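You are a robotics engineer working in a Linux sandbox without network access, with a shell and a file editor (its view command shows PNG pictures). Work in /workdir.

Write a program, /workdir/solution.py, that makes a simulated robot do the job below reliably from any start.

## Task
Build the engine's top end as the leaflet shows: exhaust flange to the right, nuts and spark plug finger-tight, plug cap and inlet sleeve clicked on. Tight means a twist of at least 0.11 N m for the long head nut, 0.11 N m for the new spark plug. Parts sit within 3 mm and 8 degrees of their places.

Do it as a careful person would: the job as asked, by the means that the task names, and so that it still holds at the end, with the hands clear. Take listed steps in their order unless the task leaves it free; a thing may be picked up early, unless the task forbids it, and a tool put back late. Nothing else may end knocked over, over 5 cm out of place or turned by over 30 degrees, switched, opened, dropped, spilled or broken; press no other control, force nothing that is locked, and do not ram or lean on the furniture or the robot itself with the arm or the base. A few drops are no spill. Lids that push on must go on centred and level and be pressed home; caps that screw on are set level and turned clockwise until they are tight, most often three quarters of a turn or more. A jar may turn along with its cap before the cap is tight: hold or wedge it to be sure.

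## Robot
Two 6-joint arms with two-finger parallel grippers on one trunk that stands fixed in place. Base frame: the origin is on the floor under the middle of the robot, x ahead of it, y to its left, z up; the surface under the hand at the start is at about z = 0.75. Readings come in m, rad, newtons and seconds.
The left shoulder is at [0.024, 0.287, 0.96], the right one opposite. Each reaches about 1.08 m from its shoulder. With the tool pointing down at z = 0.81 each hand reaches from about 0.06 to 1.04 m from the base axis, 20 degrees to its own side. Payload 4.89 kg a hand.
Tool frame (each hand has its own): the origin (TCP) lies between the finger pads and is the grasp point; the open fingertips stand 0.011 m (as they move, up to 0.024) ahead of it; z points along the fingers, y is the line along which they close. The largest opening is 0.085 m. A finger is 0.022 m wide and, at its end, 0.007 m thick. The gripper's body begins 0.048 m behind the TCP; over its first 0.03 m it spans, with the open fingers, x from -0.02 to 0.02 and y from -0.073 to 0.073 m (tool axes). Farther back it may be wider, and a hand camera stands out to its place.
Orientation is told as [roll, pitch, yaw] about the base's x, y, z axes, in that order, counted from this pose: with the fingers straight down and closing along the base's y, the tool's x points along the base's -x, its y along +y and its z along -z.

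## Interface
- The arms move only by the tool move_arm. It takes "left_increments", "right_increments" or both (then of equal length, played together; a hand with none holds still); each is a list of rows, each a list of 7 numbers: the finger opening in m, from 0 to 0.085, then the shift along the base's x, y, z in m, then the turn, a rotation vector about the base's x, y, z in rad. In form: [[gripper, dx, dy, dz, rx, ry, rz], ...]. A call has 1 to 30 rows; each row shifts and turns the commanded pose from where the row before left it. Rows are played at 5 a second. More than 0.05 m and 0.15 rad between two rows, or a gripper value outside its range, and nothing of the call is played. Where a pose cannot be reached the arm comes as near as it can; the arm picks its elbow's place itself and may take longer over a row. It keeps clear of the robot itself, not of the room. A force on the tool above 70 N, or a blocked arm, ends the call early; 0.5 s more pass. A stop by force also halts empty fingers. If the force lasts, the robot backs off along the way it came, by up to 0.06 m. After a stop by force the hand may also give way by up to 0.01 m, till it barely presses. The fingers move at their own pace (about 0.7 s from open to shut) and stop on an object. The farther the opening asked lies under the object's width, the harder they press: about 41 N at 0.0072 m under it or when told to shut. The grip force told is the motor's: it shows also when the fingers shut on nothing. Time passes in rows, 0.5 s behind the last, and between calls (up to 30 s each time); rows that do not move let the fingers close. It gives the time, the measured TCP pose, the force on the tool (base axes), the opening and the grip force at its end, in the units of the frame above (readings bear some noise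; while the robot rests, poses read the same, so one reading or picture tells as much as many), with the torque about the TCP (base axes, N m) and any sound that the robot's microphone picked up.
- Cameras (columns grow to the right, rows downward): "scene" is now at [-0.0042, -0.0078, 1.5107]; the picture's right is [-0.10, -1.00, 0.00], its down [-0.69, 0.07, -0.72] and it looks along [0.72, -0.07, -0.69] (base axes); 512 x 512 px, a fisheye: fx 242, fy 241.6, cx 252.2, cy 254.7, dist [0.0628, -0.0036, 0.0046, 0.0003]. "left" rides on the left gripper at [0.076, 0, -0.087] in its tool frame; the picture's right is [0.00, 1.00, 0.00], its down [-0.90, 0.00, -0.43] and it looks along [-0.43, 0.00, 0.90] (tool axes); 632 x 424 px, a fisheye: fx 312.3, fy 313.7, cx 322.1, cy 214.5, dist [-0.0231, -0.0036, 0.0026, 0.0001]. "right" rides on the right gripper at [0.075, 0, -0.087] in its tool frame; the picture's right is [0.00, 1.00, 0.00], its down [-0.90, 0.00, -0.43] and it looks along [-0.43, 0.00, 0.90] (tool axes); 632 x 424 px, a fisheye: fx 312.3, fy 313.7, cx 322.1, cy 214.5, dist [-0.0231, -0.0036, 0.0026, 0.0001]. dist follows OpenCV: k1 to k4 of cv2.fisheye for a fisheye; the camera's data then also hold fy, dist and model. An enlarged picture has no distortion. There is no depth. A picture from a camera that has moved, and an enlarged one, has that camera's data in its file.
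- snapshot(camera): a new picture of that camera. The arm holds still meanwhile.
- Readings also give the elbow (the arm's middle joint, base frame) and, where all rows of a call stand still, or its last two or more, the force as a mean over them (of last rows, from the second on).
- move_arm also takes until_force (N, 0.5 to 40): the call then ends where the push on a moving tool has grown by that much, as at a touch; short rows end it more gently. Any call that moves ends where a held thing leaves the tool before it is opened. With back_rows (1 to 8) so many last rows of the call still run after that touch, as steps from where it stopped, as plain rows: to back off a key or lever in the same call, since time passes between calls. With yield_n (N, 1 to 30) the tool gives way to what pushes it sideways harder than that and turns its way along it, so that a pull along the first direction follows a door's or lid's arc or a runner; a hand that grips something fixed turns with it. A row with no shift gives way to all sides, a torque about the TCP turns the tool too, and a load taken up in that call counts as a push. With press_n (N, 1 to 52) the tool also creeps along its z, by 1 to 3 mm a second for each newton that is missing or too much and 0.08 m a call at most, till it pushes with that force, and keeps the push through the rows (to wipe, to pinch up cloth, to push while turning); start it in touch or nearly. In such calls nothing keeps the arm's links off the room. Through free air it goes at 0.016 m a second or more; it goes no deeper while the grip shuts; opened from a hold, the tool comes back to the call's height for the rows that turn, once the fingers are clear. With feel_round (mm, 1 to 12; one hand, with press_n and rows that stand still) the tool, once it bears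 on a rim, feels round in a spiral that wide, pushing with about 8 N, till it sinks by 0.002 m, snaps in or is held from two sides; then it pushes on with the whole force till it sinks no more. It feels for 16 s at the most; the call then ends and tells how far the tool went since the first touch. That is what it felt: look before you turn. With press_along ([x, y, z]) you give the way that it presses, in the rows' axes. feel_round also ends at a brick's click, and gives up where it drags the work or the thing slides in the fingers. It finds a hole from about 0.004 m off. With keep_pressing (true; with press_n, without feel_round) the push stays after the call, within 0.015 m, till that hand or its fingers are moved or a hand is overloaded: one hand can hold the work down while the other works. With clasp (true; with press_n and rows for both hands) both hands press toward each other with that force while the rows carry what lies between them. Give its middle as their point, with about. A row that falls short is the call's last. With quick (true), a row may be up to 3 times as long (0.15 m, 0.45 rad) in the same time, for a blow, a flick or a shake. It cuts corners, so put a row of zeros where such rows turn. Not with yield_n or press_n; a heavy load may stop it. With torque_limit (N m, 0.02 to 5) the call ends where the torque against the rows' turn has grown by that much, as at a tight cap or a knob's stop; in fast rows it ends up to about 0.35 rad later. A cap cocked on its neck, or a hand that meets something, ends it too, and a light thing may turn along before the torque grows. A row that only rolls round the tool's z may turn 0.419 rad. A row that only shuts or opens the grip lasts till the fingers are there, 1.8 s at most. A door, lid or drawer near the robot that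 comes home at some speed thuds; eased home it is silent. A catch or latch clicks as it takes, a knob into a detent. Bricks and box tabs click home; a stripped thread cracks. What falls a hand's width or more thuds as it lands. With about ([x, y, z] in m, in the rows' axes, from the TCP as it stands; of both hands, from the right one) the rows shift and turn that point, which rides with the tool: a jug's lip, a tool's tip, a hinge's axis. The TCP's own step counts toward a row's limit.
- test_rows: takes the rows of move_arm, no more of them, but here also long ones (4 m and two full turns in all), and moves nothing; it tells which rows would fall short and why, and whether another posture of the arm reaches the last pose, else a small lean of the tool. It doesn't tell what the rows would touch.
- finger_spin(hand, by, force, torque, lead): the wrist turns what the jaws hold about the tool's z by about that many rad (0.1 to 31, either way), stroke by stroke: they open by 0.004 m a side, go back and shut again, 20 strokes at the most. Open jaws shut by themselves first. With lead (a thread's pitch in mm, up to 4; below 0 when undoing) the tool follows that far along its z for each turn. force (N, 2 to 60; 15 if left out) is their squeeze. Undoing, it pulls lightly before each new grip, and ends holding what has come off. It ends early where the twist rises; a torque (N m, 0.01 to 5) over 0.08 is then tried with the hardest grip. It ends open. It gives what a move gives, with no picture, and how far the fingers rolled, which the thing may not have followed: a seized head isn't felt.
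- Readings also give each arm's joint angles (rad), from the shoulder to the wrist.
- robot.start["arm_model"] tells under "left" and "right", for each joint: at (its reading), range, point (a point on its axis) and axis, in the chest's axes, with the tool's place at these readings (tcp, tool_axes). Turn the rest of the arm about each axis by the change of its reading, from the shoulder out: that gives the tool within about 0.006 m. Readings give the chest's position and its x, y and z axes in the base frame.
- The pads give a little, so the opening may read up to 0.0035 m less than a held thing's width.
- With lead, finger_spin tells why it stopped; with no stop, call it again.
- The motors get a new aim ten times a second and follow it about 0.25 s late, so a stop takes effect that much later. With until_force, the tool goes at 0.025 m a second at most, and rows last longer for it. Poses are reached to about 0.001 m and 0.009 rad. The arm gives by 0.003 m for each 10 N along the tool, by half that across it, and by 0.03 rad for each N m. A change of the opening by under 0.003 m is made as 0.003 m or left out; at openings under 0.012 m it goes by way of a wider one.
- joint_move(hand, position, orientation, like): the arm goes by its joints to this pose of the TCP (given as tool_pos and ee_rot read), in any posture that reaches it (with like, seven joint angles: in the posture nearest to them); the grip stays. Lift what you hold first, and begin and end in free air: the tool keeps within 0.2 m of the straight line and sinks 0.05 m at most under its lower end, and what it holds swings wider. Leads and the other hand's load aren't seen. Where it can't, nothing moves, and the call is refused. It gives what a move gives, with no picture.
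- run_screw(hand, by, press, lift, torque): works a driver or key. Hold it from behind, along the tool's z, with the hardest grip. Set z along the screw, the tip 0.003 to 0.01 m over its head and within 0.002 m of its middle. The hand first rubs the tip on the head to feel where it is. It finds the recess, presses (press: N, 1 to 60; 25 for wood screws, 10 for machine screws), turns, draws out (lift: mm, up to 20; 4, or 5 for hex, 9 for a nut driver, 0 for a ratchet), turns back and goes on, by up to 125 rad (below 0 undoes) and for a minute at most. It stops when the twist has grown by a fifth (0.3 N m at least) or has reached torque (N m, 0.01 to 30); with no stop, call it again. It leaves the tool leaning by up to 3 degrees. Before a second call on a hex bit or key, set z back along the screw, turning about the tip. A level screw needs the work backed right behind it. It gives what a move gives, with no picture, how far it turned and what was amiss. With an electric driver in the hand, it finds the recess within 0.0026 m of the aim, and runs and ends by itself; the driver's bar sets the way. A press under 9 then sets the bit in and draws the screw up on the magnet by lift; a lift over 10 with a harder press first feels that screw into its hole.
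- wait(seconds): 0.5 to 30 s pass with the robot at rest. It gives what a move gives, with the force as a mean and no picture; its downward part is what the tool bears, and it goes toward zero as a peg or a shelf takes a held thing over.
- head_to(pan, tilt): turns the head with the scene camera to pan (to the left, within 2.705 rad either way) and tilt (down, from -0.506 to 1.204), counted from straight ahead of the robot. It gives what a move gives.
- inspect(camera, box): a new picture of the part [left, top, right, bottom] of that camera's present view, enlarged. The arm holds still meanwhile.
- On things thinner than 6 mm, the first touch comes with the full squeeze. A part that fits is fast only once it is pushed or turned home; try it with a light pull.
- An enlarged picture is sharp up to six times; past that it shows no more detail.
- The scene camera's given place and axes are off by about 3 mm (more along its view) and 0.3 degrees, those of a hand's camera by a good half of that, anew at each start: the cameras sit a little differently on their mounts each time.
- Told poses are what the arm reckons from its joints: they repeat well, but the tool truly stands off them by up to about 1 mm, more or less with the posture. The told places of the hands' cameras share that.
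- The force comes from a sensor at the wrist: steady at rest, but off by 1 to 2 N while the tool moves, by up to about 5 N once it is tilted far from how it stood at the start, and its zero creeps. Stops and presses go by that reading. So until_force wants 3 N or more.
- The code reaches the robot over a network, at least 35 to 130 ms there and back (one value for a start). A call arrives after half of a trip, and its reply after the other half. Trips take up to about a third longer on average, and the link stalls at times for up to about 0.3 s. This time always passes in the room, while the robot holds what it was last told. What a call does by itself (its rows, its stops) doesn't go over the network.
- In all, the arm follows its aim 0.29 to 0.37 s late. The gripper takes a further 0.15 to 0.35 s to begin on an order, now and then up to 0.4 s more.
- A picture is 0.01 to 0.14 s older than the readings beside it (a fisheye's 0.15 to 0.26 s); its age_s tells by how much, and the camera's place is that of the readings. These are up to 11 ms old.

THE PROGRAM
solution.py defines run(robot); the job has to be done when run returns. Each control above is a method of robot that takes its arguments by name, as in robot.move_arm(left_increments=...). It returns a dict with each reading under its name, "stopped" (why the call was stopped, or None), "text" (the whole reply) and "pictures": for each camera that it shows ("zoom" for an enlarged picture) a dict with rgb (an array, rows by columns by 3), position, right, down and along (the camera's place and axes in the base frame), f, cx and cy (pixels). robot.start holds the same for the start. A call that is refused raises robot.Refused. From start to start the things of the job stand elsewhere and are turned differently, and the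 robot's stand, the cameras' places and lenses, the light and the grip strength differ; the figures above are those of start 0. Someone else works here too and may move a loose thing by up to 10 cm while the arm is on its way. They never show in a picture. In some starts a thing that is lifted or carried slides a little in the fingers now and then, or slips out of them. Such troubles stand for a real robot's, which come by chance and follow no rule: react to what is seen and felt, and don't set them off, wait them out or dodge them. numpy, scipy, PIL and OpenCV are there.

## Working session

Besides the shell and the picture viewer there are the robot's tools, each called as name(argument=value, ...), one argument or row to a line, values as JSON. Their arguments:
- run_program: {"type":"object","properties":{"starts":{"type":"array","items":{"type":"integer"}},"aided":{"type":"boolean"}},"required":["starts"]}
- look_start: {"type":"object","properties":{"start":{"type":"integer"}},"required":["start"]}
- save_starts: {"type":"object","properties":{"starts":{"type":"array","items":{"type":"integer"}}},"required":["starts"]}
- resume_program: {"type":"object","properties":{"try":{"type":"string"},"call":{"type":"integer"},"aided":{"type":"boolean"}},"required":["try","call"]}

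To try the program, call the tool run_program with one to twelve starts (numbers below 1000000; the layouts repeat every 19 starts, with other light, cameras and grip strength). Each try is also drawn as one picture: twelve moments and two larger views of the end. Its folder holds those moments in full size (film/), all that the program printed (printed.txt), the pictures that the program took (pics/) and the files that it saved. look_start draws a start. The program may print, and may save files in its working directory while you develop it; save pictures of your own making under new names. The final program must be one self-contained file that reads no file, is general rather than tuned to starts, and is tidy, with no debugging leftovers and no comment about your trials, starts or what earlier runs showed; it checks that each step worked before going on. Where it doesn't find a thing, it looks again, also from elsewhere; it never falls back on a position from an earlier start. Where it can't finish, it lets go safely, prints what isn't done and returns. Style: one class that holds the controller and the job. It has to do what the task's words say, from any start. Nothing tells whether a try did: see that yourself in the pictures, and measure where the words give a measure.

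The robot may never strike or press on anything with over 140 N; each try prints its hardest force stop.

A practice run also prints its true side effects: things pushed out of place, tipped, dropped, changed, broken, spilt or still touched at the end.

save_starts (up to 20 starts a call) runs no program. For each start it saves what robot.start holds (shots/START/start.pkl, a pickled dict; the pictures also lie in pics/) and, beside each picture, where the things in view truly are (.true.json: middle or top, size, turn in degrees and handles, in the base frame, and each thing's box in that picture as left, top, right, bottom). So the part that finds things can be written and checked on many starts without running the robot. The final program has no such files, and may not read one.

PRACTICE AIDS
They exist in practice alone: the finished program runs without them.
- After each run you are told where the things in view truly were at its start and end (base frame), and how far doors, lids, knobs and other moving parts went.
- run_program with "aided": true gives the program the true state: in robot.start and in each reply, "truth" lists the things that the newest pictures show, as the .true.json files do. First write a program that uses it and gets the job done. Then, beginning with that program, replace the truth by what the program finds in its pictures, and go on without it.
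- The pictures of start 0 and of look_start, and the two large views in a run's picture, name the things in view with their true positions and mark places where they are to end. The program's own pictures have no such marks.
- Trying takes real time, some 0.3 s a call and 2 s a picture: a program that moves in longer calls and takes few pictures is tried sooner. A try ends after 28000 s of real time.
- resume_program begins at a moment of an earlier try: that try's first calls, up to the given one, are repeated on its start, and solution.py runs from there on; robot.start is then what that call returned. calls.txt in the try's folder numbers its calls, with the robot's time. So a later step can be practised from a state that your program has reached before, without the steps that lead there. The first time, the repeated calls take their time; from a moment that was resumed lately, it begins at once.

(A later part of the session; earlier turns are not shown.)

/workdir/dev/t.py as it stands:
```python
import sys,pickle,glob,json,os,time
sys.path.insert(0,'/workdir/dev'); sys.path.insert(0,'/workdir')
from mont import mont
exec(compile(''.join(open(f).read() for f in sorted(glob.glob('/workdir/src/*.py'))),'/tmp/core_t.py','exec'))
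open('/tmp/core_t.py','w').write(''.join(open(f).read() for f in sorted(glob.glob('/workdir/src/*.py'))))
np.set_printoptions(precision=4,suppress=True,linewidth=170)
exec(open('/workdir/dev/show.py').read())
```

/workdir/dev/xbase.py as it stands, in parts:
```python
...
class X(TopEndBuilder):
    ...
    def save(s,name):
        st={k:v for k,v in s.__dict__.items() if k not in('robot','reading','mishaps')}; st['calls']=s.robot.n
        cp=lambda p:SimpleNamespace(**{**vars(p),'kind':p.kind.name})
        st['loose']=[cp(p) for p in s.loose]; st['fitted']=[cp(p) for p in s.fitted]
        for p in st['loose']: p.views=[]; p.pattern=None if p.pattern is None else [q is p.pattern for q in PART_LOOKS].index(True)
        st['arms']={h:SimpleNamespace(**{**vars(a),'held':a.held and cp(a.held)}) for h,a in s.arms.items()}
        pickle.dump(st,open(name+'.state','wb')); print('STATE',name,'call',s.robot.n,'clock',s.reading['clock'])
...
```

```bash
cd /workdir; ls runs/049_start84/pics | tail -20; cat runs/049_start84/printed.txt | tail -30; cat src/c1_kinds.py
```

```text
088_zoom.json
088_zoom.png
090_zoom.json
090_zoom.png
092_zoom.json
092_zoom.png
094_zoom.json
094_zoom.png
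096_zoom.json
096_zoom.png
099_zoom.json
099_zoom.png
101_zoom.json
101_zoom.png
103_zoom.json
103_zoom.png
105_zoom.json
105_zoom.png
start 183.8 [0.7382, -0.0288, 0.8274] [0.7, -0.9, -2.3] [0.01, 0.01, 0.02] 0.0168 0.2 None
0 185.0 [0.7358, -0.0304, 0.8254] [3.1, 0.2, -1.8] [0.08, -0.04, 0.08] 0.0173 1.7 stopped in row 3 (right hand): the force on the tool changed by as much as was asked; the commanded pose now lies on the row's line, as far along as the tool got
1 186.5 [0.7355, -0.0303, 0.8297] [4.4, 0.3, -4.2] [0.04, -0.02, 0.07] 0.0173 2.9 None
2 187.9 [0.7357, -0.0308, 0.8356] [6.4, -0.6, -6.4] [0.03, 0.12, 0.05] 0.0173 2.7 None
3 189.3 [0.7356, -0.0303, 0.8423] [4.8, -0.9, -5.3] [0.04, 0.01, 0.06] 0.0173 2.1 None
4 190.8 [0.7357, -0.0305, 0.8478] [4.9, -0.4, -6.0] [0.05, 0.03, 0.06] 0.0173 1.9 None
5 192.2 [0.7358, -0.0307, 0.8536] [5.8, 0.3, -5.8] [0.02, 0.11, 0.02] 0.0173 2.3 None
6 193.6 [0.7356, -0.0304, 0.86] [5.2, 0.4, -5.4] [0.04, 0.05, 0.05] 0.0173 2.5 None
7 195.1 [0.7358, -0.0306, 0.8662] [4.1, -1.1, -5.1] [0.03, 0.0, 0.08] 0.0173 2.1 None


# ---------------------------------------------------------------- the parts, in millimetres
# A shape gives its edges as seen from an eye, tells which points lie inside it, and lists the
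# boxes (low corner, high corner, rounding) that it fills.

def square(half):
    return [(a * half, b * half) for a, b in QUARTERS]


def hexagon(flat):
    return [flat / np.cos(np.pi / 6) * heading(np.pi / 6 + k * np.pi / 3)[:2] for k in range(6)]


def stud_holes(radius, z, shade=0):
    return np.vstack([ring(radius, z, x, y, shade, 16) for x, y in square(32.5)])


def post(radius, low, high, x=0.0, y=0.0):
    return (x - radius, y - radius, low), (x + radius, y + radius, high), radius


def slab(half, low, high):
    return (-half, -half, low), (half, half, high), 10


def turned_shape(sections, bore=0.0, depth=np.inf, mouth=None):
    """Sections (top, radius, is a hexagon) stacked along z, bored from a mouth at the bottom to a depth."""
    tops = np.array([section[0] for section in sections], float)
    height = tops[-1]

    def edges(eye):
        found = [ring(radius, z) for radius, z in ((mouth or bore, 0), (bore, height)) if bore and z < depth]
        for low, (high, radius, six) in zip([0, *tops], sections):
            count = int(2 + (high - low) / 1.5)
            if six:
                found += [outline(hexagon(radius), z, count=5) for z in (low, high)]
                found += [line([*corner, low], [*corner, high], count=count) for corner in hexagon(radius)]
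            else:
                found += [ring(radius, z, count=int(20 + 2 * radius)) for z in (low, high)]
                found += [flanks(eye, radius, low, high, count=count)]
        return np.vstack(found)

    def inside(points):
        radius, six = np.array(sections, float)[np.minimum(np.searchsorted(tops, points[:, 2]), len(tops) - 1), 1:].T
        out = np.hypot(points[:, 0], points[:, 1])
        flat = abs(points @ np.transpose([heading(k * np.pi / 3) for k in range(3)])).max(1)
        return ((np.where(six, flat, out) < radius - 0.15) & (abs(points[:, 2] - height / 2) < height / 2 - 0.15)
                & ((out > bore + 0.15) | (points[:, 2] > depth) | (bore == 0)))

    return dict(edges=edges, inside=inside, solids=[post(radius * (1.155 if six else 1), low, high)
                                                    for low, (high, radius, six) in zip([0, *tops], sections)])


def polished(shape, cone):
    """A tube whose sides mirror their surroundings: from within cone of its axis only the nearer end shows."""
    def edges(eye):
        found = shape["edges"](eye)
        if abs(unit(eye)[2]) < np.cos(cone):
            return found
        return found[found[:, 2] == (found[:, 2].max() if eye[2] > 0 else 0)]

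    return {**shape, "edges": edges}


def gasket_shape(bore, hole):
    found = np.vstack([outline(square(45), 1.5, count=20, trim=12), ring(bore, 1.5, count=64), stud_holes(hole, 1.5)])
    return dict(edges=lambda eye: found, inside=lambda points: points[:, 2] < 0, solids=[slab(45, 0, 1.5)])


def barrel_shape():
    found = np.vstack([outline(square(45), 70, -1, 20, trim=12), ring(28.5, 69, shade=1, count=64), stud_holes(6.05, 70, 1)])
    return dict(edges=lambda eye: found, inside=lambda points: points[:, 2] < 0,
                solids=[slab(52, 0, 65), slab(45, 0, 70), ((40, -18, 15), (66, 18, 52), 0)])


def head_shape():
    fins = [(x, y, 16.5) for x in (-15, -7.5, 0, 7.5, 15) for y in (-33.5, 33.5)]
    fins += [(side * x, 0, 15.3) for x in (20, 27.3, 34.6, 42, 49.3) for side in (-1, 1)]
    found = np.vstack([outline(square(52), 12, count=20, trim=15), stud_holes(4.6, 15, 1), stud_holes(10.2, 15),
                       ring(7.4, 18, shade=1), ring(12.7, 18),
                       *[line([x + side * 1.2, y - half, 30], [x + side * 1.2, y + half, 30], count=3)
                         for x, y, half in fins for side in (-1, 1)]])
    middle, half = np.array([(x, y) for x, y, _ in fins]), np.array([(1.1, half) for _, _, half in fins])

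    def inside(points):
        return (points[:, 2] < 29.8) & (abs(points[:, None, :2] - middle) < half).all(-1).any(-1)

    groups = [((x - wide, y - long, 0), (x + wide, y + long, 30), 0) for side in (-1, 1)
              for x, y, wide, long in ((0, side * 33.5, 16.2, 16.5), (side * 34.65, 0, 15.85, 15.3))]
    return dict(edges=lambda eye: found, inside=inside, solids=[slab(52, 0, 11.5), *groups])


def engine_shape():
    fixed = np.vstack([outline([(77.8, 95.7), (-107.6, 95.7), (-107.6, -95.7), (77.8, -95.7)], 3.6, count=24),
                       outline(square(46), 48, -1, 16, trim=12), ring(25.65, 110, shade=-1, count=48),
                       ring(11.1, 53.4, -82, shade=1), ring(13.6, 53.4, -82), stud_holes(3, 153)])

    def inside(points):
        x, y, z = points.T
        return ((np.hypot(x, y) < 26) & (z < 109)) | ((abs(x) < 60) & (abs(y) < 50) & (z < 40)) | (
            (np.hypot(x + 82, y) < 17) & (z < 50))

    solids = [((-108, -96, 0), (78, 96, 3.6), 0), ((-57, -86, 0), (-34, 86, 17), 0), ((34, -86, 0), (57, 86, 17), 0),
              ((-102, -22, 0), (0, 22, 42), 0), ((-65, -55, 0), (65, 55, 36), 0), slab(46, 0, 48),
              post(13.6, 0, 53.4, -82), post(27.5, 0, 110), *[post(4, 0, 153, x, y) for x, y in square(32.5)]]
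    return dict(edges=lambda eye: np.vstack([fixed, *[flanks(eye, 3.95, low, high, x, y, shade) for x, y in square(32.5)
                                                     for low, high, shade in ((100, 135, 1), (141, 151, 0))]]),
                inside=inside, solids=solids)


# ---------------------------------------------------------------- grips

def pinch(point, width, yaw=0.0, lean=0.0, cant=0.0, cost=0.0, spare=4.0):
    """A grip: the tool in the part's frame, with the middle of the fingertips at a point. It fails if raised by spare."""
    tips = downward(np.array(point) * MM, yaw, lean) @ frame(axes=turn([cant, 0, 0]))
    return SimpleNamespace(tool=tips @ frame([0, 0, -tip_reach(width * MM)]), width=width * MM, spare=min(spare, 4) * MM,
                           cost=cost + abs(lean) + abs(cant))


def top_grips(depth, width, yaws=(0.0,), x=0.0, y=0.0, leans=(0, -0.12, 0.12, -0.25, 0.25), cants=(0,), cost=0.0):
    """Grips from above whose lowest finger corner stands at the height depth."""
    return [pinch((x, y, depth + 11 * abs(np.sin(lean))), width, yaw, lean, cant, cost)
            for yaw, lean, cant in itertools.product(yaws, leans, cants)]


def side_grips(length, lies_at, *places):
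    """Grips on a part that lies on its side. Those that lean towards its top can stand it up;
    the others, and those on its two ends, serve to take it out of a tight place."""
    def depth(slant):
        return min(lies_at - 0.9 - 11 * abs(np.sin(slant)), 7)

    grips = []
    for rank, (along, width) in enumerate(places):
        grips += [pinch((-depth(slant), 0, along), width, np.pi, slant - np.pi / 2, cost=rank, spare=depth(slant) + 2)
                  for slant in (0.44, 0.52, 0.0, -0.3, -0.5)]
        grips += [pinch((-2, 0, along), width, np.pi, -np.pi / 2, cost=rank + 0.3)]
    for side, (aside, slant) in itertools.product((-1, 1), [(0, 0), (-6, 0), (6, 0), (0, -0.3), (0, 0.3), (0, -0.5), (0, 0.5)]):
        grip = pinch((aside, 0, -depth(slant)), length, lean=slant, cost=3 + abs(aside) / 20, spare=depth(slant) + 2)
        grip.tool = frame([0, 0, length / 2 * MM], np.array([[0, 0, 1], [side, 0, 0], [0, side, 0]])) @ grip.tool
        grips.append(grip)
    return grips


def moved(grip, aside, deeper=0.0):
    """The grip with the tool shifted along its own x and z."""
    grip.tool = grip.tool @ frame(np.array([aside, 0, deeper]) * MM)
    return grip


def corner_grips(width, yaws=(0.0,), x=0.0):
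    """Steep grips for a thin part that lies on the bench: only the corners of the pads get low enough beside it."""
    return [moved(pinch((x, 0, 0), width, yaw, lean, cost=cost), 11.8) for yaw in yaws for lean, cost in ((-0.8, 0), (-0.65, 0.6))]


def web_grips(bore):
    """Grips on a gasket's web, with one finger in the bore."""
    inner = np.sqrt(bore ** 2 - 11 ** 2)
    return [grip for aside in (0, -3, 3) for grip in
            top_grips(-6, 45 - inner, SIDEWAYS, -(45 + inner) / 2, aside, (0,) if aside else (0, -0.15, 0.15),
                      (0, -0.11, 0.11, -0.2, 0.2), abs(aside) / 3)] + corner_grips(45 - bore, SIDEWAYS, -(45 + bore) / 2)


def rim_grips():
    """Grips across a washer, with the fingers mostly to one side of it. The steep ones suit a washer that leans."""
    return [moved(pinch((0, 0, 1.2), 19, 0, lean), aside, 4.2)
            for aside in (-7, 7) for lean in (0, -0.12, 0.12, -0.35, 0.35, -0.65, 0.65)] + corner_grips(19)


def wall_grips():
    return [grip for k in range(4) for grip in
            top_grips(61, 25.7, np.add(SIDEWAYS, k * np.pi / 2), *(39.15 * heading(k * np.pi / 2)[:2]))]


def kind(name, shape, grips, count=1, period=0.0, lies=None, reversible=False, squeeze=12.0, misfit=2.3, pokes=(), hue=None):
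    """A sort of part.

    It looks the same after a turn by period (0: any turn). If it can lie on its side, lies is the height
    of its axis, followed by where along it to grip and its width there, the best place first. A grip is
    sound if the opening is within misfit of its width. pokes are ways to press on it with the fingertips.
    hue is a tone axis and the least amount by which it outdoes steel along it.
    """
    low, high = np.min([s[0] for s in shape["solids"]], 0) * MM, np.max([s[1] for s in shape["solids"]], 0) * MM
    return SimpleNamespace(name=name, grips=grips, count=count, period=period, reversible=reversible, pokes=pokes, hue=hue,
                           side_grips=lies and side_grips(high[2] / MM, *lies), lies_at=lies and lies[0] * MM, squeeze=squeeze * MM,
                           misfit=misfit * MM, low=low, high=high, height=high[2], radius=np.hypot(high[0], high[2] / 2), **shape)


SIDEWAYS = (-np.pi / 2, np.pi / 2)
ENGINE = kind("engine", engine_shape(), [], period=2 * np.pi)
DOWEL = kind("hollow dowel", polished(turned_shape([(16, 5.6, False)], 4.4), 0.72),
             top_grips(2.5, 11.5, leans=(-0.45, -0.55)) + top_grips(5, 11.5, leans=[0], cost=1),
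             2, lies=(5.75, (11, 11.5)), reversible=True, misfit=0.55)
FOOT_GASKET = kind("green foot gasket", gasket_shape(29.3, 6.2), web_grips(29.3), period=np.pi / 2, squeeze=3, misfit=1.7,
                   pokes=[pinch((47, 0, 2), 0, 0, lean) for lean in (0.25, 0.35)], hue=(1, 0.13))
BARREL = kind("cylinder barrel", barrel_shape(), wall_grips(), period=2 * np.pi)
FLANGE = kind("exhaust flange", turned_shape([(10.3, 13.5, False), (14.3, 17.9, False)]), [])
HEAD_GASKET = kind("copper head gasket", gasket_shape(28.8, 4.5), web_grips(28.8), period=np.pi / 2, squeeze=7, misfit=1.7, hue=(0, 0.4))
HEAD = kind("cylinder head", head_shape(), top_grips(18, 32.4, SIDEWAYS, y=30) + top_grips(18, 30.6, (0, np.pi), x=31, cost=0.1),
            period=np.pi)
WASHER = kind("head washer", turned_shape([(2.4, 9.5, False)], 4.6), rim_grips(), 4, squeeze=3.5)
NUT = kind("long head nut", polished(turned_shape([(24, 6.5, True)], 4.2), 0.33), top_grips(14.5, 13, [np.pi / 2], leans=(0, -0.3, 0.3)),
           4, period=np.pi / 3, lies=(6.5, (12, 15)), reversible=True)
PLUG = kind("new spark plug", turned_shape([(12, 7, False), (17, 10, False), (27, 10.5, True), (59, 5.9, False), (66, 3, False)]),
            top_grips(31, 11.8, [np.pi / 2], leans=[0]), period=np.pi / 3, lies=(10.5, (42, 11.8), (21, 24)), misfit=3.5)
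CAP = kind("red plug cap", turned_shape([(35, 10, False), (46, 5.5, False)], 6.3, 30), top_grips(14, 20), lies=(10, (20, 20)), squeeze=8,
           pokes=top_grips(46, 0, leans=(0, -0.06, 0.06)))
SLEEVE = kind("inlet sleeve", turned_shape([(top, 18.4 if top < 13 else 17.3, False) for top in (2.7, 9, 12, 21.7, 28, 32)], 12.9, mouth=15.7),
              top_grips(13, 35), lies=(18.4, (16, 35)), squeeze=4, misfit=8, pokes=top_grips(32, 23, leans=(0, -0.06, 0.06)))
KINDS = [DOWEL, FOOT_GASKET, BARREL, HEAD_GASKET, HEAD, WASHER, NUT, PLUG, CAP, SLEEVE]

# The bench, the walls, the shelves and the holders that are fixed beside the engine, in its frame.
GASKET_RACK = (-144, 290, 0), (85, 378, 3)
WASHER_RAIL = (-143, -156, 0), (35, -142, 12)
PLUG_BLOCK = (-134, -361, 0), (-94, -321, 20)
BENCH = (-192, -660, -50), (410, 452, 0)
BOARDS = [GASKET_RACK, ((-143, -164, 0), (35, -134, 3)), ENGINE.solids[0][:2]]
HOLDERS = [*BOARDS[:2], ((-144, 308, 0), (85, 316, 12)), ((-144, 352, 0), (85, 360, 12)), WASHER_RAIL, PLUG_BLOCK]
WALLS = [((-600, -775, -750), (600, -675, 1500)), ((430, -700, -750), (530, 1200, 1500)), ((-35, 460, -750), (450, 1500, 1500))]


# ---------------------------------------------------------------- the leaflet

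def step(sort, place, height, entry=153, let_go=None, free=None, beyond=3.0, yaw=0.0, finish="set", guide=ENGINE):
    """A part's seat in the engine's frame.

    Its bottom first meets its guide at the height entry. The hand goes no lower with it than let_go.
    If it is to be screwed or clicked on, it first has to sink to the height free without force.
    Where nothing stops it, the hand takes it on by beyond.
    """
    sunk = free or let_go or height
    return SimpleNamespace(kind=sort, pose=upright(np.array([*place, height]) * MM, yaw), finish=finish, guide=guide,
                           entry=(entry - height) * MM, let_go=((let_go or height) - height) * MM, free=(sunk - height) * MM,
                           beyond=(sunk - height if finish == "click" else 0 if let_go else beyond) * MM)


MIDDLE, STUDS = (0, 0), square(32.5)
LEAFLET = [step(DOWEL, STUDS[1], 48), step(DOWEL, STUDS[3], 48),
           step(FOOT_GASKET, MIDDLE, 48, let_go=118),
           step(BARREL, MIDDLE, 49.5, yaw=-np.pi / 2),
           step(HEAD_GASKET, MIDDLE, 119.5, let_go=127.5),
           step(HEAD, MIDDLE, 121, let_go=131, yaw=np.pi / 2),
           *[step(WASHER, stud, 136, let_go=149.5) for stud in STUDS],
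           *[step(NUT, STUDS[k], 138.4, free=148.5, beyond=1.5, finish="screw") for k in (0, 2, 1, 3)],
           step(PLUG, MIDDLE, 128, entry=139, free=136, finish="screw", guide=HEAD),
           step(CAP, MIDDLE, 168, entry=194, free=180, finish="click", guide=PLUG),
           step(SLEEVE, (-82, 0), 44, entry=53.4, free=50, finish="click")]


def seat_for(sort):
    return next(seat for seat in LEAFLET if seat.kind is sort)


# ---------------------------------------------------------------- measuring parts

def middle_of(sort, pose):
    return carry(pose, [0, 0, sort.height / 2])


def solids(sort, pose):
    return [box(pose, *solid) for solid in sort.solids]


def is_large(sort):
    return sort.high[0] > 0.04


def is_lying(pose):
    return bool(abs(pose[2, 2]) < 0.7)


def is_upright(pose):
    return bool(pose[2, 2] >= 0.7)


def is_home(seat, pose):
    miss = (pose - seat.pose)[:3, 3]
    twist = wrap(yaw_of(pose) - yaw_of(seat.pose), seat.kind.period) if is_large(seat.kind) else 0
    return (np.linalg.norm(miss[:2]) < 2.5 * MM and abs(miss[2]) < (3 if seat.finish == "set" else 4) * MM
            and angle_between(pose[:3, 2], UP) < 0.09 and abs(twist) < 0.12)


def end_for_end(sort, pose):
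    return pose @ frame([0, 0, sort.height], turn([np.pi, 0, 0]))


def likenesses(sort, pose):
    """The poses in which a part looks as it does in this one."""
    if is_lying(pose):
        return [pose, end_for_end(sort, pose)][:1 + sort.reversible]
    return [pose @ upright((0, 0, 0), yaw) for yaw in np.arange(0, 6.28, sort.period or np.pi / 12)]


def quarter_turns(pose):
    return [pose @ upright((0, 0, 0), k * np.pi / 2) for k in range(4)]


def mistakable(sort, pose):
    """The poses of a part that a plan view hardly tells from this one."""
    if sort is WASHER and pose[2, 2] < 0.99:
        hinge, foot = unit(swing(UP, pose[:3, 2])), pose[:3, 3] - sort.high[0] * np.hypot(*pose[:2, 2]) * UP
        return [frame(foot + sort.high[0] * np.sin(tilt) * UP, turn(hinge * tilt)) for tilt in (0, 0.25, 0.5, 0.7)]
    return [pose, end_for_end(sort, pose)] if sort is SLEEVE else quarter_turns(pose)[:1 + (sort is HEAD)]


def leanings(sort, pose, eye):
    """Poses in which a large part, propped on something, would look from an eye much as it does lying level."""
    mark = 0.7 * sort.height
    at = carry(pose, [0, 0, mark])
    for tilt, way, level in itertools.product((0.18, 0.33, 0.48), degrees(0, 360, 45), mistakable(sort, pose)):
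        axes = turn(heading(way) * tilt) @ level[:3, :3]
        rise = 1.1 * sort.high[1] * np.sin(tilt) - mark * (1 - np.cos(tilt))
        yield frame(at + (eye - at) * rise / (eye - at)[2] - mark * axes[:, 2], axes)


def load_balls(held):
    """A held part as balls in the tool frame."""
    low, high = held.kind.low, held.kind.high
    radius = min(0.012, (high - low).min() / 2)
    lines = [np.linspace(a + radius, b - radius, int((b - a) / 0.02) + 2) for a, b in zip(low, high)]
    points = carry(held.grip, list(itertools.product(*lines)))
    return np.column_stack([points, np.full(len(points), radius)])


def seen_edges(sort, pose, view, screens=()):
    """A part's edges, in its own frame, that neither itself, the fingers nor other boxes hide."""
    eye = carry(inverse(pose), view.pose[:3, 3])
    edges = sort.edges(eye / MM) * [MM, MM, MM, 1, 1, 1, 1]
    edges = unhidden(edges, eye, lambda points: sort.inside(points / MM))
    return edges[~hidden(carry(pose, edges[:, :3]), view.pose[:3, 3], [*screens, *view.fingers])]


def nudged(pose, values, axes, pivot):
    """A pose shifted along and turned about the given axes, the turn being about pivot."""
    spin = turn(axes @ values[3:6])
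    return frame(pivot + spin @ (pose[:3, 3] - pivot) + axes @ values[:3], spin @ pose[:3, :3])


def fit_part(sort, pose, views, spread, axes=np.eye(3), screens=()):
    """The pose of a part that suits the pictures best, and how well. spread: three shifts, three turns."""
    spread = np.array(spread, float)
    for share in (1, 0.6, 0.3):
        seen = [(view, seen_edges(sort, pose, view, screens)) for view in views]
        seen = [(view, edges[in_picture(view, carry(pose, edges[:, :3]))]) for view, edges in seen]
        seen = [(view, edges) for view, edges in seen if len(edges) > 12]
        if not seen:
            return pose, 0.0
        start, pivot = pose, middle_of(sort, pose)

        def scene(values):
            return [(view, placed(nudged(start, values, axes, pivot), edges)) for view, edges in seen]

        values, quality = fit_edges(scene, share * spread, (0.7, 0.5, 0.4), sweep=share > 0.5)
        pose = nudged(start, values, axes, pivot)
    return pose, quality


def mere_depth(sort, start, pose, eye):
    """How far a fit has taken a part along the line of sight, beyond what a shift in the picture bears out."""
    ray, shift = unit(middle_of(sort, start) - eye), middle_of(sort, pose) - middle_of(sort, start)
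    return max(abs(shift @ ray) - 2 * np.linalg.norm(np.cross(shift, ray)), 0)


def flange_side(pose, view):
    """A barrel's pose, turned by quarters to where a picture shows its exhaust flange, and by what margin."""
    shown = [(fit_part(FLANGE, way @ lying([52 * MM, 0, 34 * MM], 0), [view], [0.5 * MM] * 3 + [0] * 3, screens=solids(BARREL, way)[:2])[1], way)
             for way in quarter_turns(pose)]
    shown.sort(key=lambda side: -side[0])
    return shown[0][1], shown[0][0] - shown[1][0]


def fin_side(pose, view):
    """A head's pose, turned by a quarter if a picture shows its fins running the other way, and by what margin."""
    spots = np.vstack([plan_grid(way @ frame([34 * MM, 0, 27 * MM]), 10 * MM, MM) for way in quarter_turns(pose)])
    steps = [np.nan_to_num(abs(sample(view, project(view, spots + by)) - sample(view, project(view, spots - by)))).sum()
             for by in 0.8 * MM * pose[:3, :2].T]
    return quarter_turns(pose)[np.argmax(steps)], np.ptp(steps) / (sum(steps) + 1)


def right_way_round(sort, pose, view):
    return flange_side(pose, view) if sort is BARREL else fin_side(pose, view) if sort is HEAD else (pose, 1.0)
```

```bash
cd /workdir; cat dev/ov.py; cat dev/x_*.py | tail -30; ls -t dev/*.py | head -5; cd dev; python3 - <<'E'
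from PIL import Image
fs=['088','090','092','094','096','099','101','105']
ims=[Image.open(f'/workdir/runs/049_start84/pics/{f}_zoom.png').convert('RGB').resize((450,450)) for f in fs]
M=Image.new('RGB',(1800,900))
for i,im in enumerate(ims): M.paste(im,((i%4)*450,(i//4)*450))
M.save('/tmp/m.png')
E
```

```text
# ov.py RUNDIR cols size n1 n2 ... : overlays of fits / plain views
from t import *
by={k.name:k for k in KINDS+[ENGINE]}
d='/workdir/runs/'+sys.argv[1]; ims=[]
for n in sys.argv[4:]:
    f=glob.glob(f'{d}/{int(n):03d}_*.fit')
    if f:
        F=pickle.load(open(f[0],'rb')); v=loadview(d+'/'+F['view']); K=by[F['kind']]; im=draw(v,placed(F['end'],seen_edges(K,F['end'],v,F['screens']))); t=os.path.basename(f[0])[:-4]+f" {F['q']:.2f}"
    else:
        f=glob.glob(f'{d}/{int(n):03d}_*.png'); im=cv2.imread(f[0]); t=os.path.basename(f[0])[:-4]
    cv2.putText(im,t,(4,22),0,.75,(0,255,255),2); ims.append(im)
mont(ims,int(sys.argv[2]),int(sys.argv[3]))
    b.feel(hand,-7*MM*UP,4,1.5*MM); b.play(hand,[arm.aim]*2)
    b.set_jaws(hand,width-squeeze*MM)
    if b.is_squeezing(hand):
        b.play(hand,[shifted(arm.aim,k*4*MM*UP) for k in (1,2,3,4,4,4,4,4,4,4,4,4,4,4)]); b.say(hand,'lifted')
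    ok=b.is_squeezing(hand)
    if ok: b.feel(hand,-.02*UP,3,2*MM)
    b.set_jaws(hand,width+6*MM); b.glide(hand,shifted(arm.aim,.012*UP))
    print('RESULT',sort.name,'squeeze',squeeze,tag,ok)
    return ok,pose
def run(robot):
    b=X(robot); b.prepare(); b.save('n0'); hand='right'
    sort=WASHER; seat=seat_for(sort); pose=None
    V=[(2,-.65,.5),(3.5,-.65,.5),(2,-.9,.8),(3.5,-.9,.8),(2,-.35,0),(3.5,-.35,0),(2,-.12,-1.5),(3.5,-.12,-1.5)]
    for squeeze,lean,cx in V*3:
        try:
            if pose is None:
                ps=[p for p in b.parts_of(sort) if p.pose[2,3]>b.engine[2,3]+.008]
                if not ps: break
                part=ps[0]; spot=[p for p in b.free_spots(part) if p[1]<b.engine[1,3]-.19][0]; m=b.fitting_move(part,seat); b.pick(m)
                pose=upright(spot,yaw_of(m.start)); b.set_down(hand,pose)
                mine=b.loose[-1]
            grip=pinch((cx,0,0),19,0,lean); grip.tool=grip.tool@frame(np.array([11,0,0])*MM)
            mine.pose=pose
            bx=b.obstacles(but=mine)
            cost,pose=min(((b.station_cost(hand,shifted(w@grip.tool,.5*MM*UP),.025,.03,bx),w) for w in likenesses(sort,pose)),key=lambda c:c[0])
            if cost==np.inf: print('RESULT no way',lean); continue
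            ok,pose=flat_try(b,hand,sort,pose,squeeze,19*MM,grip,f'cx {cx} lean {lean}')
        except Setback as e:
            print('SETBACK',e); b.release(hand); b.withdraw(hand); pose=None
    b.stand_down()
dev/g3.py
dev/g2.py
dev/p10.py
dev/p12.py
dev/p11.py
```

View /tmp/m.png

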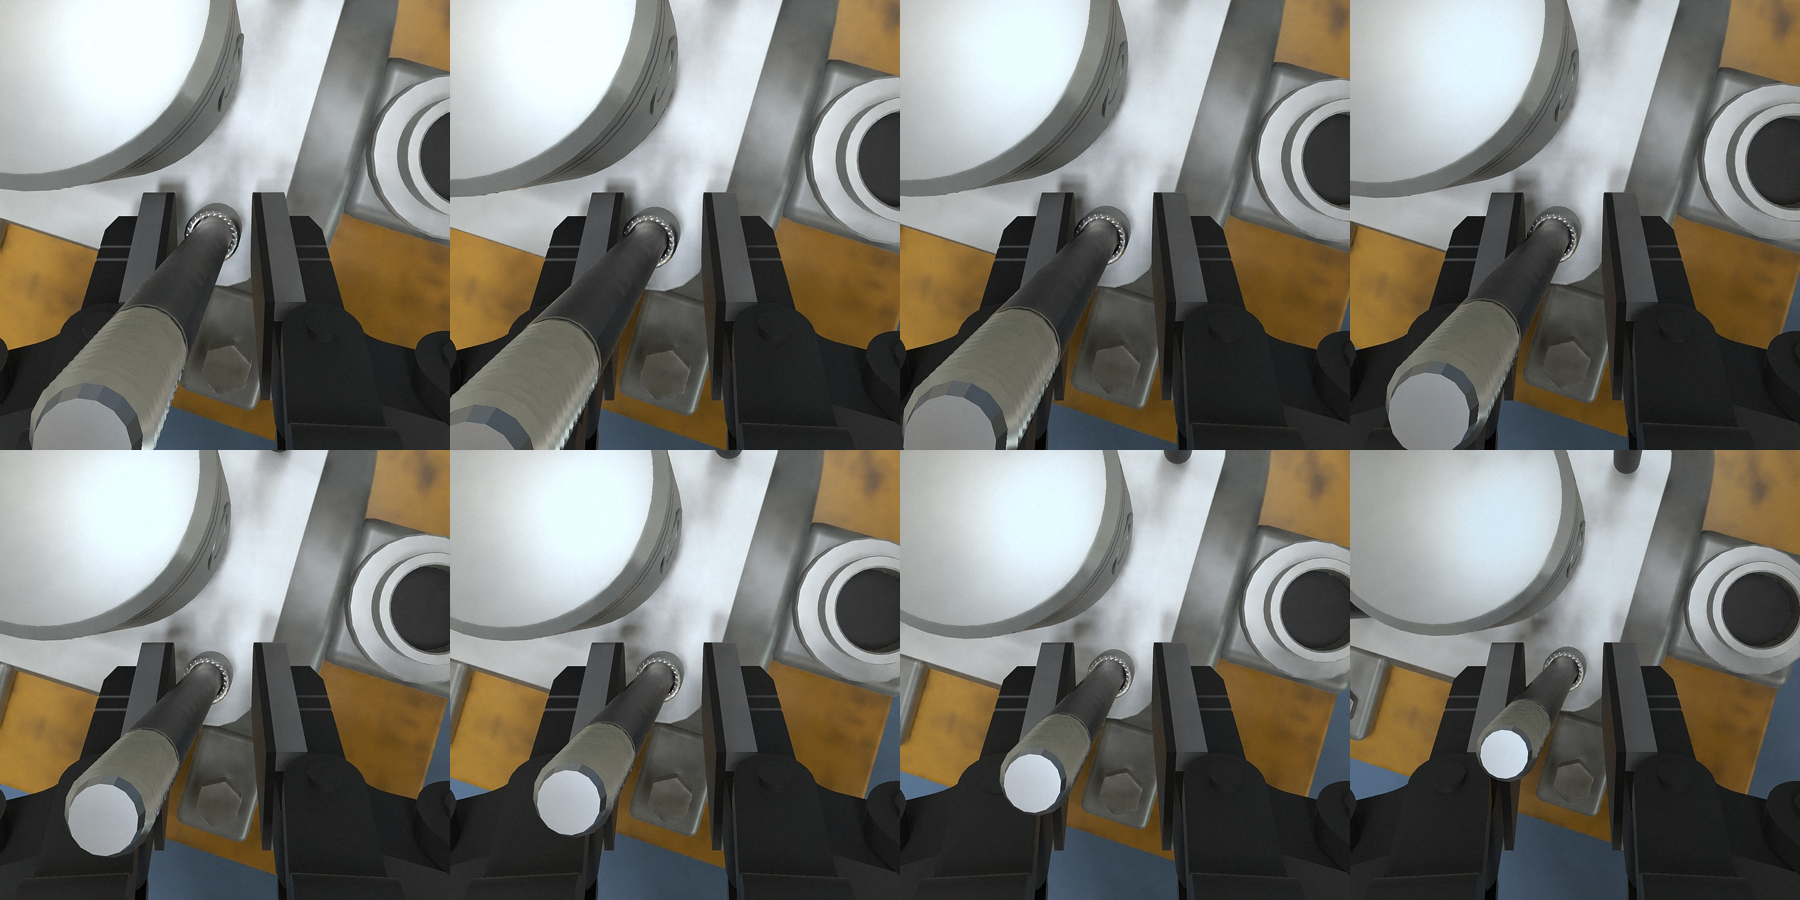

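```bash
cd /workdir; grep -n -i -B8 -A3 "84 N\|overload\|above 70\|too large\|force on the tool was" runs/048_start84/printed.txt | cut -c1-260 | head -60; echo; head -30 runs/048_start84/calls.txt | cut -c1-200; cat dev/harness.py
```

```text
23-    fit 016_dowel_check_grip q 0.78 d [-0.3  0.2 -0.2] t [0.  0.2 0. ]
24- 144.5 #57 r settled [ 0.  -0.   0.4]: tcp [-34.   41.1 186.1] part [-31.7  32.2 155.9] F [-0.1 -1.3 -1.8] gap 11.5/42.3 
25- 146.2 #58 r until_force=5: tcp [-34.5  41.  176.4] part [-32.2  32.3 146.2] F [-3.7 -2.2 -2.1] gap 11.5/42.5 stopped in row 6 (right hand): FORCE
26- 159.5 #59 r press_n=8 feel_round=3: tcp [-36.6  40.5  96.8] part [-32.2  32.2  66.7] F [ 1.8 -0.4 -1.9] gap 11.5/43.1 the right tool went since the first touch: [-0.002, -0.0006, -0.0686]
27- 160.7 #60 r until_force=5: tcp [-36.7  40.4  95.7] part [-32.2  32.1  65.6] F [ 1.1 -0.2 -4.4] gap 11.5/42.7 stopped in row 3 (right hand): FORCE
28- 181.1 #61 r press_n=8 feel_round=3: tcp [-37.1  40.6  76.7] part [-31.9  31.4  47. ] F [39.2 19.3 10.8] gap 11.5/43.0 the right tool went since the first touch: [-0.0005, 0.0002, -0.001]
29-    fit 017_dowel_check_grip q 0.63 d [-0.1 -0.2 -0.1] t [-0.   0.1 -0. ]
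30- 183.8 #63 r jaws 16.5: tcp [-36.9  40.7  76.7] part [-31.7  31.7  47. ] F [ 0.7 -0.9 -2.3] gap 16.8/0.0 
31: 185.9 #64 r : tcp [-40.6  34.6 103.5] F [ 0.3 -1.4 -2.7] gap 22.1/0.0 stops so far: 1, the hardest at 84 N | stopped in row 8 (right hand): the force on the tool passed its limit at 84 N (the readings are from after the stop)
32:Trying again: the right arm stopped in row 8 (right hand): the force on the tool passed its limit at 84 N (the readings are from after the stop); the commanded pose is now the measured one.
33: 189.7 #66 r jaws 22.9: tcp [-39.   35.9 103.8] F [-0.1 -1.2 -2.3] gap 23.2/0.1 stops so far: 1, the hardest at 84 N
34-    fit 018_engine_engine_in q 0.82 d [-1.  -0.2 -0. ] t [ 0.  0. -0.]
35-    fit 019_dowel_fit_in_seat q 0.84 d [-0.2 -0.1 -0.1] t [ 0.  -0.2  0. ]
36-  SEAT hollow dowel (array([-0.2, -0.1, -0.1]), np.float64(0.2))
37-STATE n1 call 70 clock 200.8
38-===== 1 hollow dowel
39-    stock 020 at [  81. -143.] + nut[-26, -206]1.2 nut[47, -249]1.1 - nut[-48, -201]1.6
40-    fit 021_dowel_measure q 0.83 d [-0.  -0.4 -0. ] t [ 0.  0. -0.]
41-  pick hollow dowel right at [  80.  -142.7    8. ] lean 26 w 12/20 cost 0.8 -> seat
42-    fit 022_dowel_measure q 0.86 d [-0.  -0.1 -0. ] t [0. 0. 0.]
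43: 213.4 #77 r until_force=6: tcp [  85.1 -150.9   29.2] F [-0.6 -1.1  0.7] gap 20.7/0.0 stops so far: 1, the hardest at 84 N
44: 216.5 #79 r jaws -0.5: tcp [  85.1 -151.    28.2] F [-0.3 -1.3  0.9] gap 11.5/43.0 stops so far: 1, the hardest at 84 N
45-    fit 023_dowel_check_grip q 0.82 d [-1.1  0.  -0.8] t [0.  0.6 0. ]
46-    fit 024_engine_engine_in q 0.91 d [-0.9  0.3 -0. ] t [-0. -0. -0.]
47-    fit 025_dowel_check_grip q 0.88 d [-0.1 -0.  -0.1] t [-0.  0. -0.]
48: 228.5 #88 r settled [-0.2  0.1 -0.2]: tcp [ 33.8 -39.7 183.4] part [ 31.5 -31.9 155.3] F [ 0.2 -0.9  1. ] gap 11.5/42.6 stops so far: 1, the hardest at 84 N
49: 229.8 #89 r until_force=5: tcp [ 34.  -40.2 181.7] part [ 31.7 -32.4 153.6] F [-0.2 -1.4  1.7] gap 11.5/42.4 stops so far: 1, the hardest at 84 N | stopped in row 4 (right hand): FORCE
50: 242.6 #90 r press_n=8 feel_round=3: tcp [ 34.5 -40.9 102.8] part [ 32.1 -33.2  74.7] F [ 3.2 -3.3  2.4] gap 11.5/42.8 stops so far: 1, the hardest at 84 N
51: 243.9 #91 r until_force=5: tcp [ 34.5 -41.1  97.5] part [ 32.  -33.4  69.4] F [ 1.1 -2.1  0.2] gap 11.5/42.9 stops so far: 1, the hardest at 84 N | stopped in row 4 (right hand): FORCE
52: 252.6 #92 r press_n=8 feel_round=3: tcp [ 35.1 -41.   76.2] part [ 32.6 -33.2  48.1] F [-0.4 -1.7  0.9] gap 11.5/43.0 the right tool went since the first touch: [0.0005, -0.0001, -0.0001] | stops so far: 1, the hardest at 84 N | stopped in row 3 (right han
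53-    fit 026_dowel_check_grip q 0.48 d [-0.1 -0.  -0.1] t [-0.   0.1 -0. ]
54-    fit 027_dowel_check_grip q 0.46 d [-0.2 -0.  -0. ] t [-0.   0.1 -0. ]
55-    fit 028_dowel_check_grip q 0.49 d [-0.4 -0.   0.3] t [-0.   0.2 -0. ]
56: 254.7 #94 r jaws 16.5: tcp [ 35.1 -41.   76.2] part [ 32.7 -33.4  48.1] F [ 0. -1.  1.] gap 16.3/0.1 stops so far: 1, the hardest at 84 N
57-    fit 029_engine_engine_in q 0.71 d [0.8 0.4 0.1] t [-0.  0.  0.]
58-    fit 030_dowel_fit_in_seat q 0.62 d [0.2 0.2 0. ] t [-0.1  0.1 -0. ]
59-    fit 031_dowel_fit_in_seat q 0.53 d [ 0.2 -0.4 -2.4] t [ 0.2  0.1 -0. ]
--
63-  SEAT hollow dowel (array([0.2, 0.2, 0. ]), np.float64(0.2))
64-STATE n2 call 98 clock 268.4
65-===== 2 green foot gasket
66-    stock 043 at [ 30. 334.] + -
67-    fit 044_gasket_measure q 1.00 d [-2.5 -1.5 -0.6] t [-0.  -0.   0.1]
68-    fit 045_engine_engine_in q 0.83 d [ 0.9 -0.6 -0. ] t [0. 0. 0.]
69-  pick green foot gasket left at [ 29.2 336.4  12.1] lean 6 w 18/27 cost 0.9 -> seat
70-    fit 046_gasket_measure q 0.94 d [ 1.2 -0.5 -0.3] t [0. 0. 0.]
71: 304.5 #110 l until_force=6: tcp [ -8.4 335.5  29.6] F [-0.4 -0.5  0.5] gap 27.1/0.0 stops so far: 1, the hardest at 84 N
72: 307.6 #112 l jaws 14.8: tcp [ -8.4 335.5  29.8] F [-0.4 -0.5  0.4] gap 17.7/20.2 stops so far: 1, the hardest at 84 N
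73-    fit 047_gasket_check_grip q 0.90 d [ 0.4  0.4 -0.2] t [ 0.1 -0.2 -0.3]
74-    fit 048_gasket_check_grip q 0.89 d [ 0.2 -0.  -0. ] t [-0.1  0.2 -0.1]
75: 323.2 #120 l settled [-0.1 -0.  -0. ]: tcp [  0.7  38.2 173.5] part [  0.1  -0.1 154.9] F [-0.7  0.9  0.1] gap 17.7/20.3 stops so far: 1, the hardest at 84 N
76: 326.6 #121 l until_force=5: tcp [  0.5  38.7 136.1] part [ -0.1   0.4 117.5] F [-0.9  0.5  1.1] gap 17.7/20.4 stops so far: 1, the hardest at 84 N
77-    fit 049_gasket_check_grip q 0.73 d [ 0.1  0.  -0. ] t [-0.1  0.2 -0. ]
78: 328.5 #123 l jaws 37.7: tcp [  0.5  38.9 136.1] part [ -0.2   0.4 117.9] F [-0.1  0.4  0.9] gap 38.4/0.0 stops so far: 1, the hardest at 84 N
79-    fit 050_engine_engine_in q 0.81 d [ 0.7 -1.2 -0. ] t [0. 0. 0.]
80-    fit 051_gasket_fit_in_seat q 0.82 d [0.3 0.4 0.1] t [ 0.1 -0.  -0.1]
81-  SEAT green foot gasket (array([0.3, 0.4, 0.1]), np.float64(0.1))
--
85-    fit 053_barrel_measure q 0.91 d [-0.9  0.3 -0.7] t [0.  0.  1.2]
86-    fit 054_flange_flange_side q 0.72 d [-0.   0.3 -0.1] t [ 0. -0. -0.]

1 0.1 s snapshot
2 0.2 s inspect
3 2.9 s move_arm
4 9.8 s move_arm
5 9.9 s inspect
6 15.8 s move_arm
7 15.8 s inspect
8 21.8 s move_arm
9 21.8 s inspect
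10 21.9 s inspect
11 28.3 s move_arm
12 34.4 s move_arm
13 34.5 s inspect
14 40.3 s move_arm
15 40.4 s inspect
16 46.2 s move_arm
17 46.2 s inspect
18 46.4 s inspect
19 52.8 s move_arm
20 52.8 s inspect
21 58.2 s move_arm
22 58.3 s inspect
23 63.3 s move_arm
24 63.4 s inspect
25 69.6 s move_arm
26 69.7 s inspect
27 75.2 s move_arm
28 75.2 s inspect
29 80.3 s move_arm
30 80.4 s inspect


# ======================================================================= DEV
import pickle, time, sys, os
np.set_printoptions(precision=4,suppress=True,linewidth=170)
exec(open('/workdir/dev/show.py').read())
def why(b,hand,pose,opening=None,boxes=None):
    a=b.arms[hand]; B=boxes or b.obstacles(); L=b.arm_balls(hand,pose)
    if L is None: return f'unreachable spare {b.spare_reach(hand,pose):.3f} roll {b.roll(hand,pose):.2f}'
    hb=hand_balls(a.opening if opening is None else opening); n=len(hb)
    if a.held: hb=np.vstack([hb,load_balls(a.held)])
    balls=np.vstack([L,np.column_stack([carry(pose,hb[:,:3]),hb[:,3]])]); D=box_distances(balls[:,:3],B)-balls[:,3:]; i,j=np.unravel_index(D.argmin(),D.shape)
    return f'room {D.min()*1000:.1f} ball {"arm%d"%i if i<len(L) else ("hand" if i-len(L)<n else "load",np.round(hb[i-len(L)]*1000))} box {j} at {np.round((B[j][0]-b.engine[:3,3])*1000)} half {np.round(B[j][2]*1000)}'
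```

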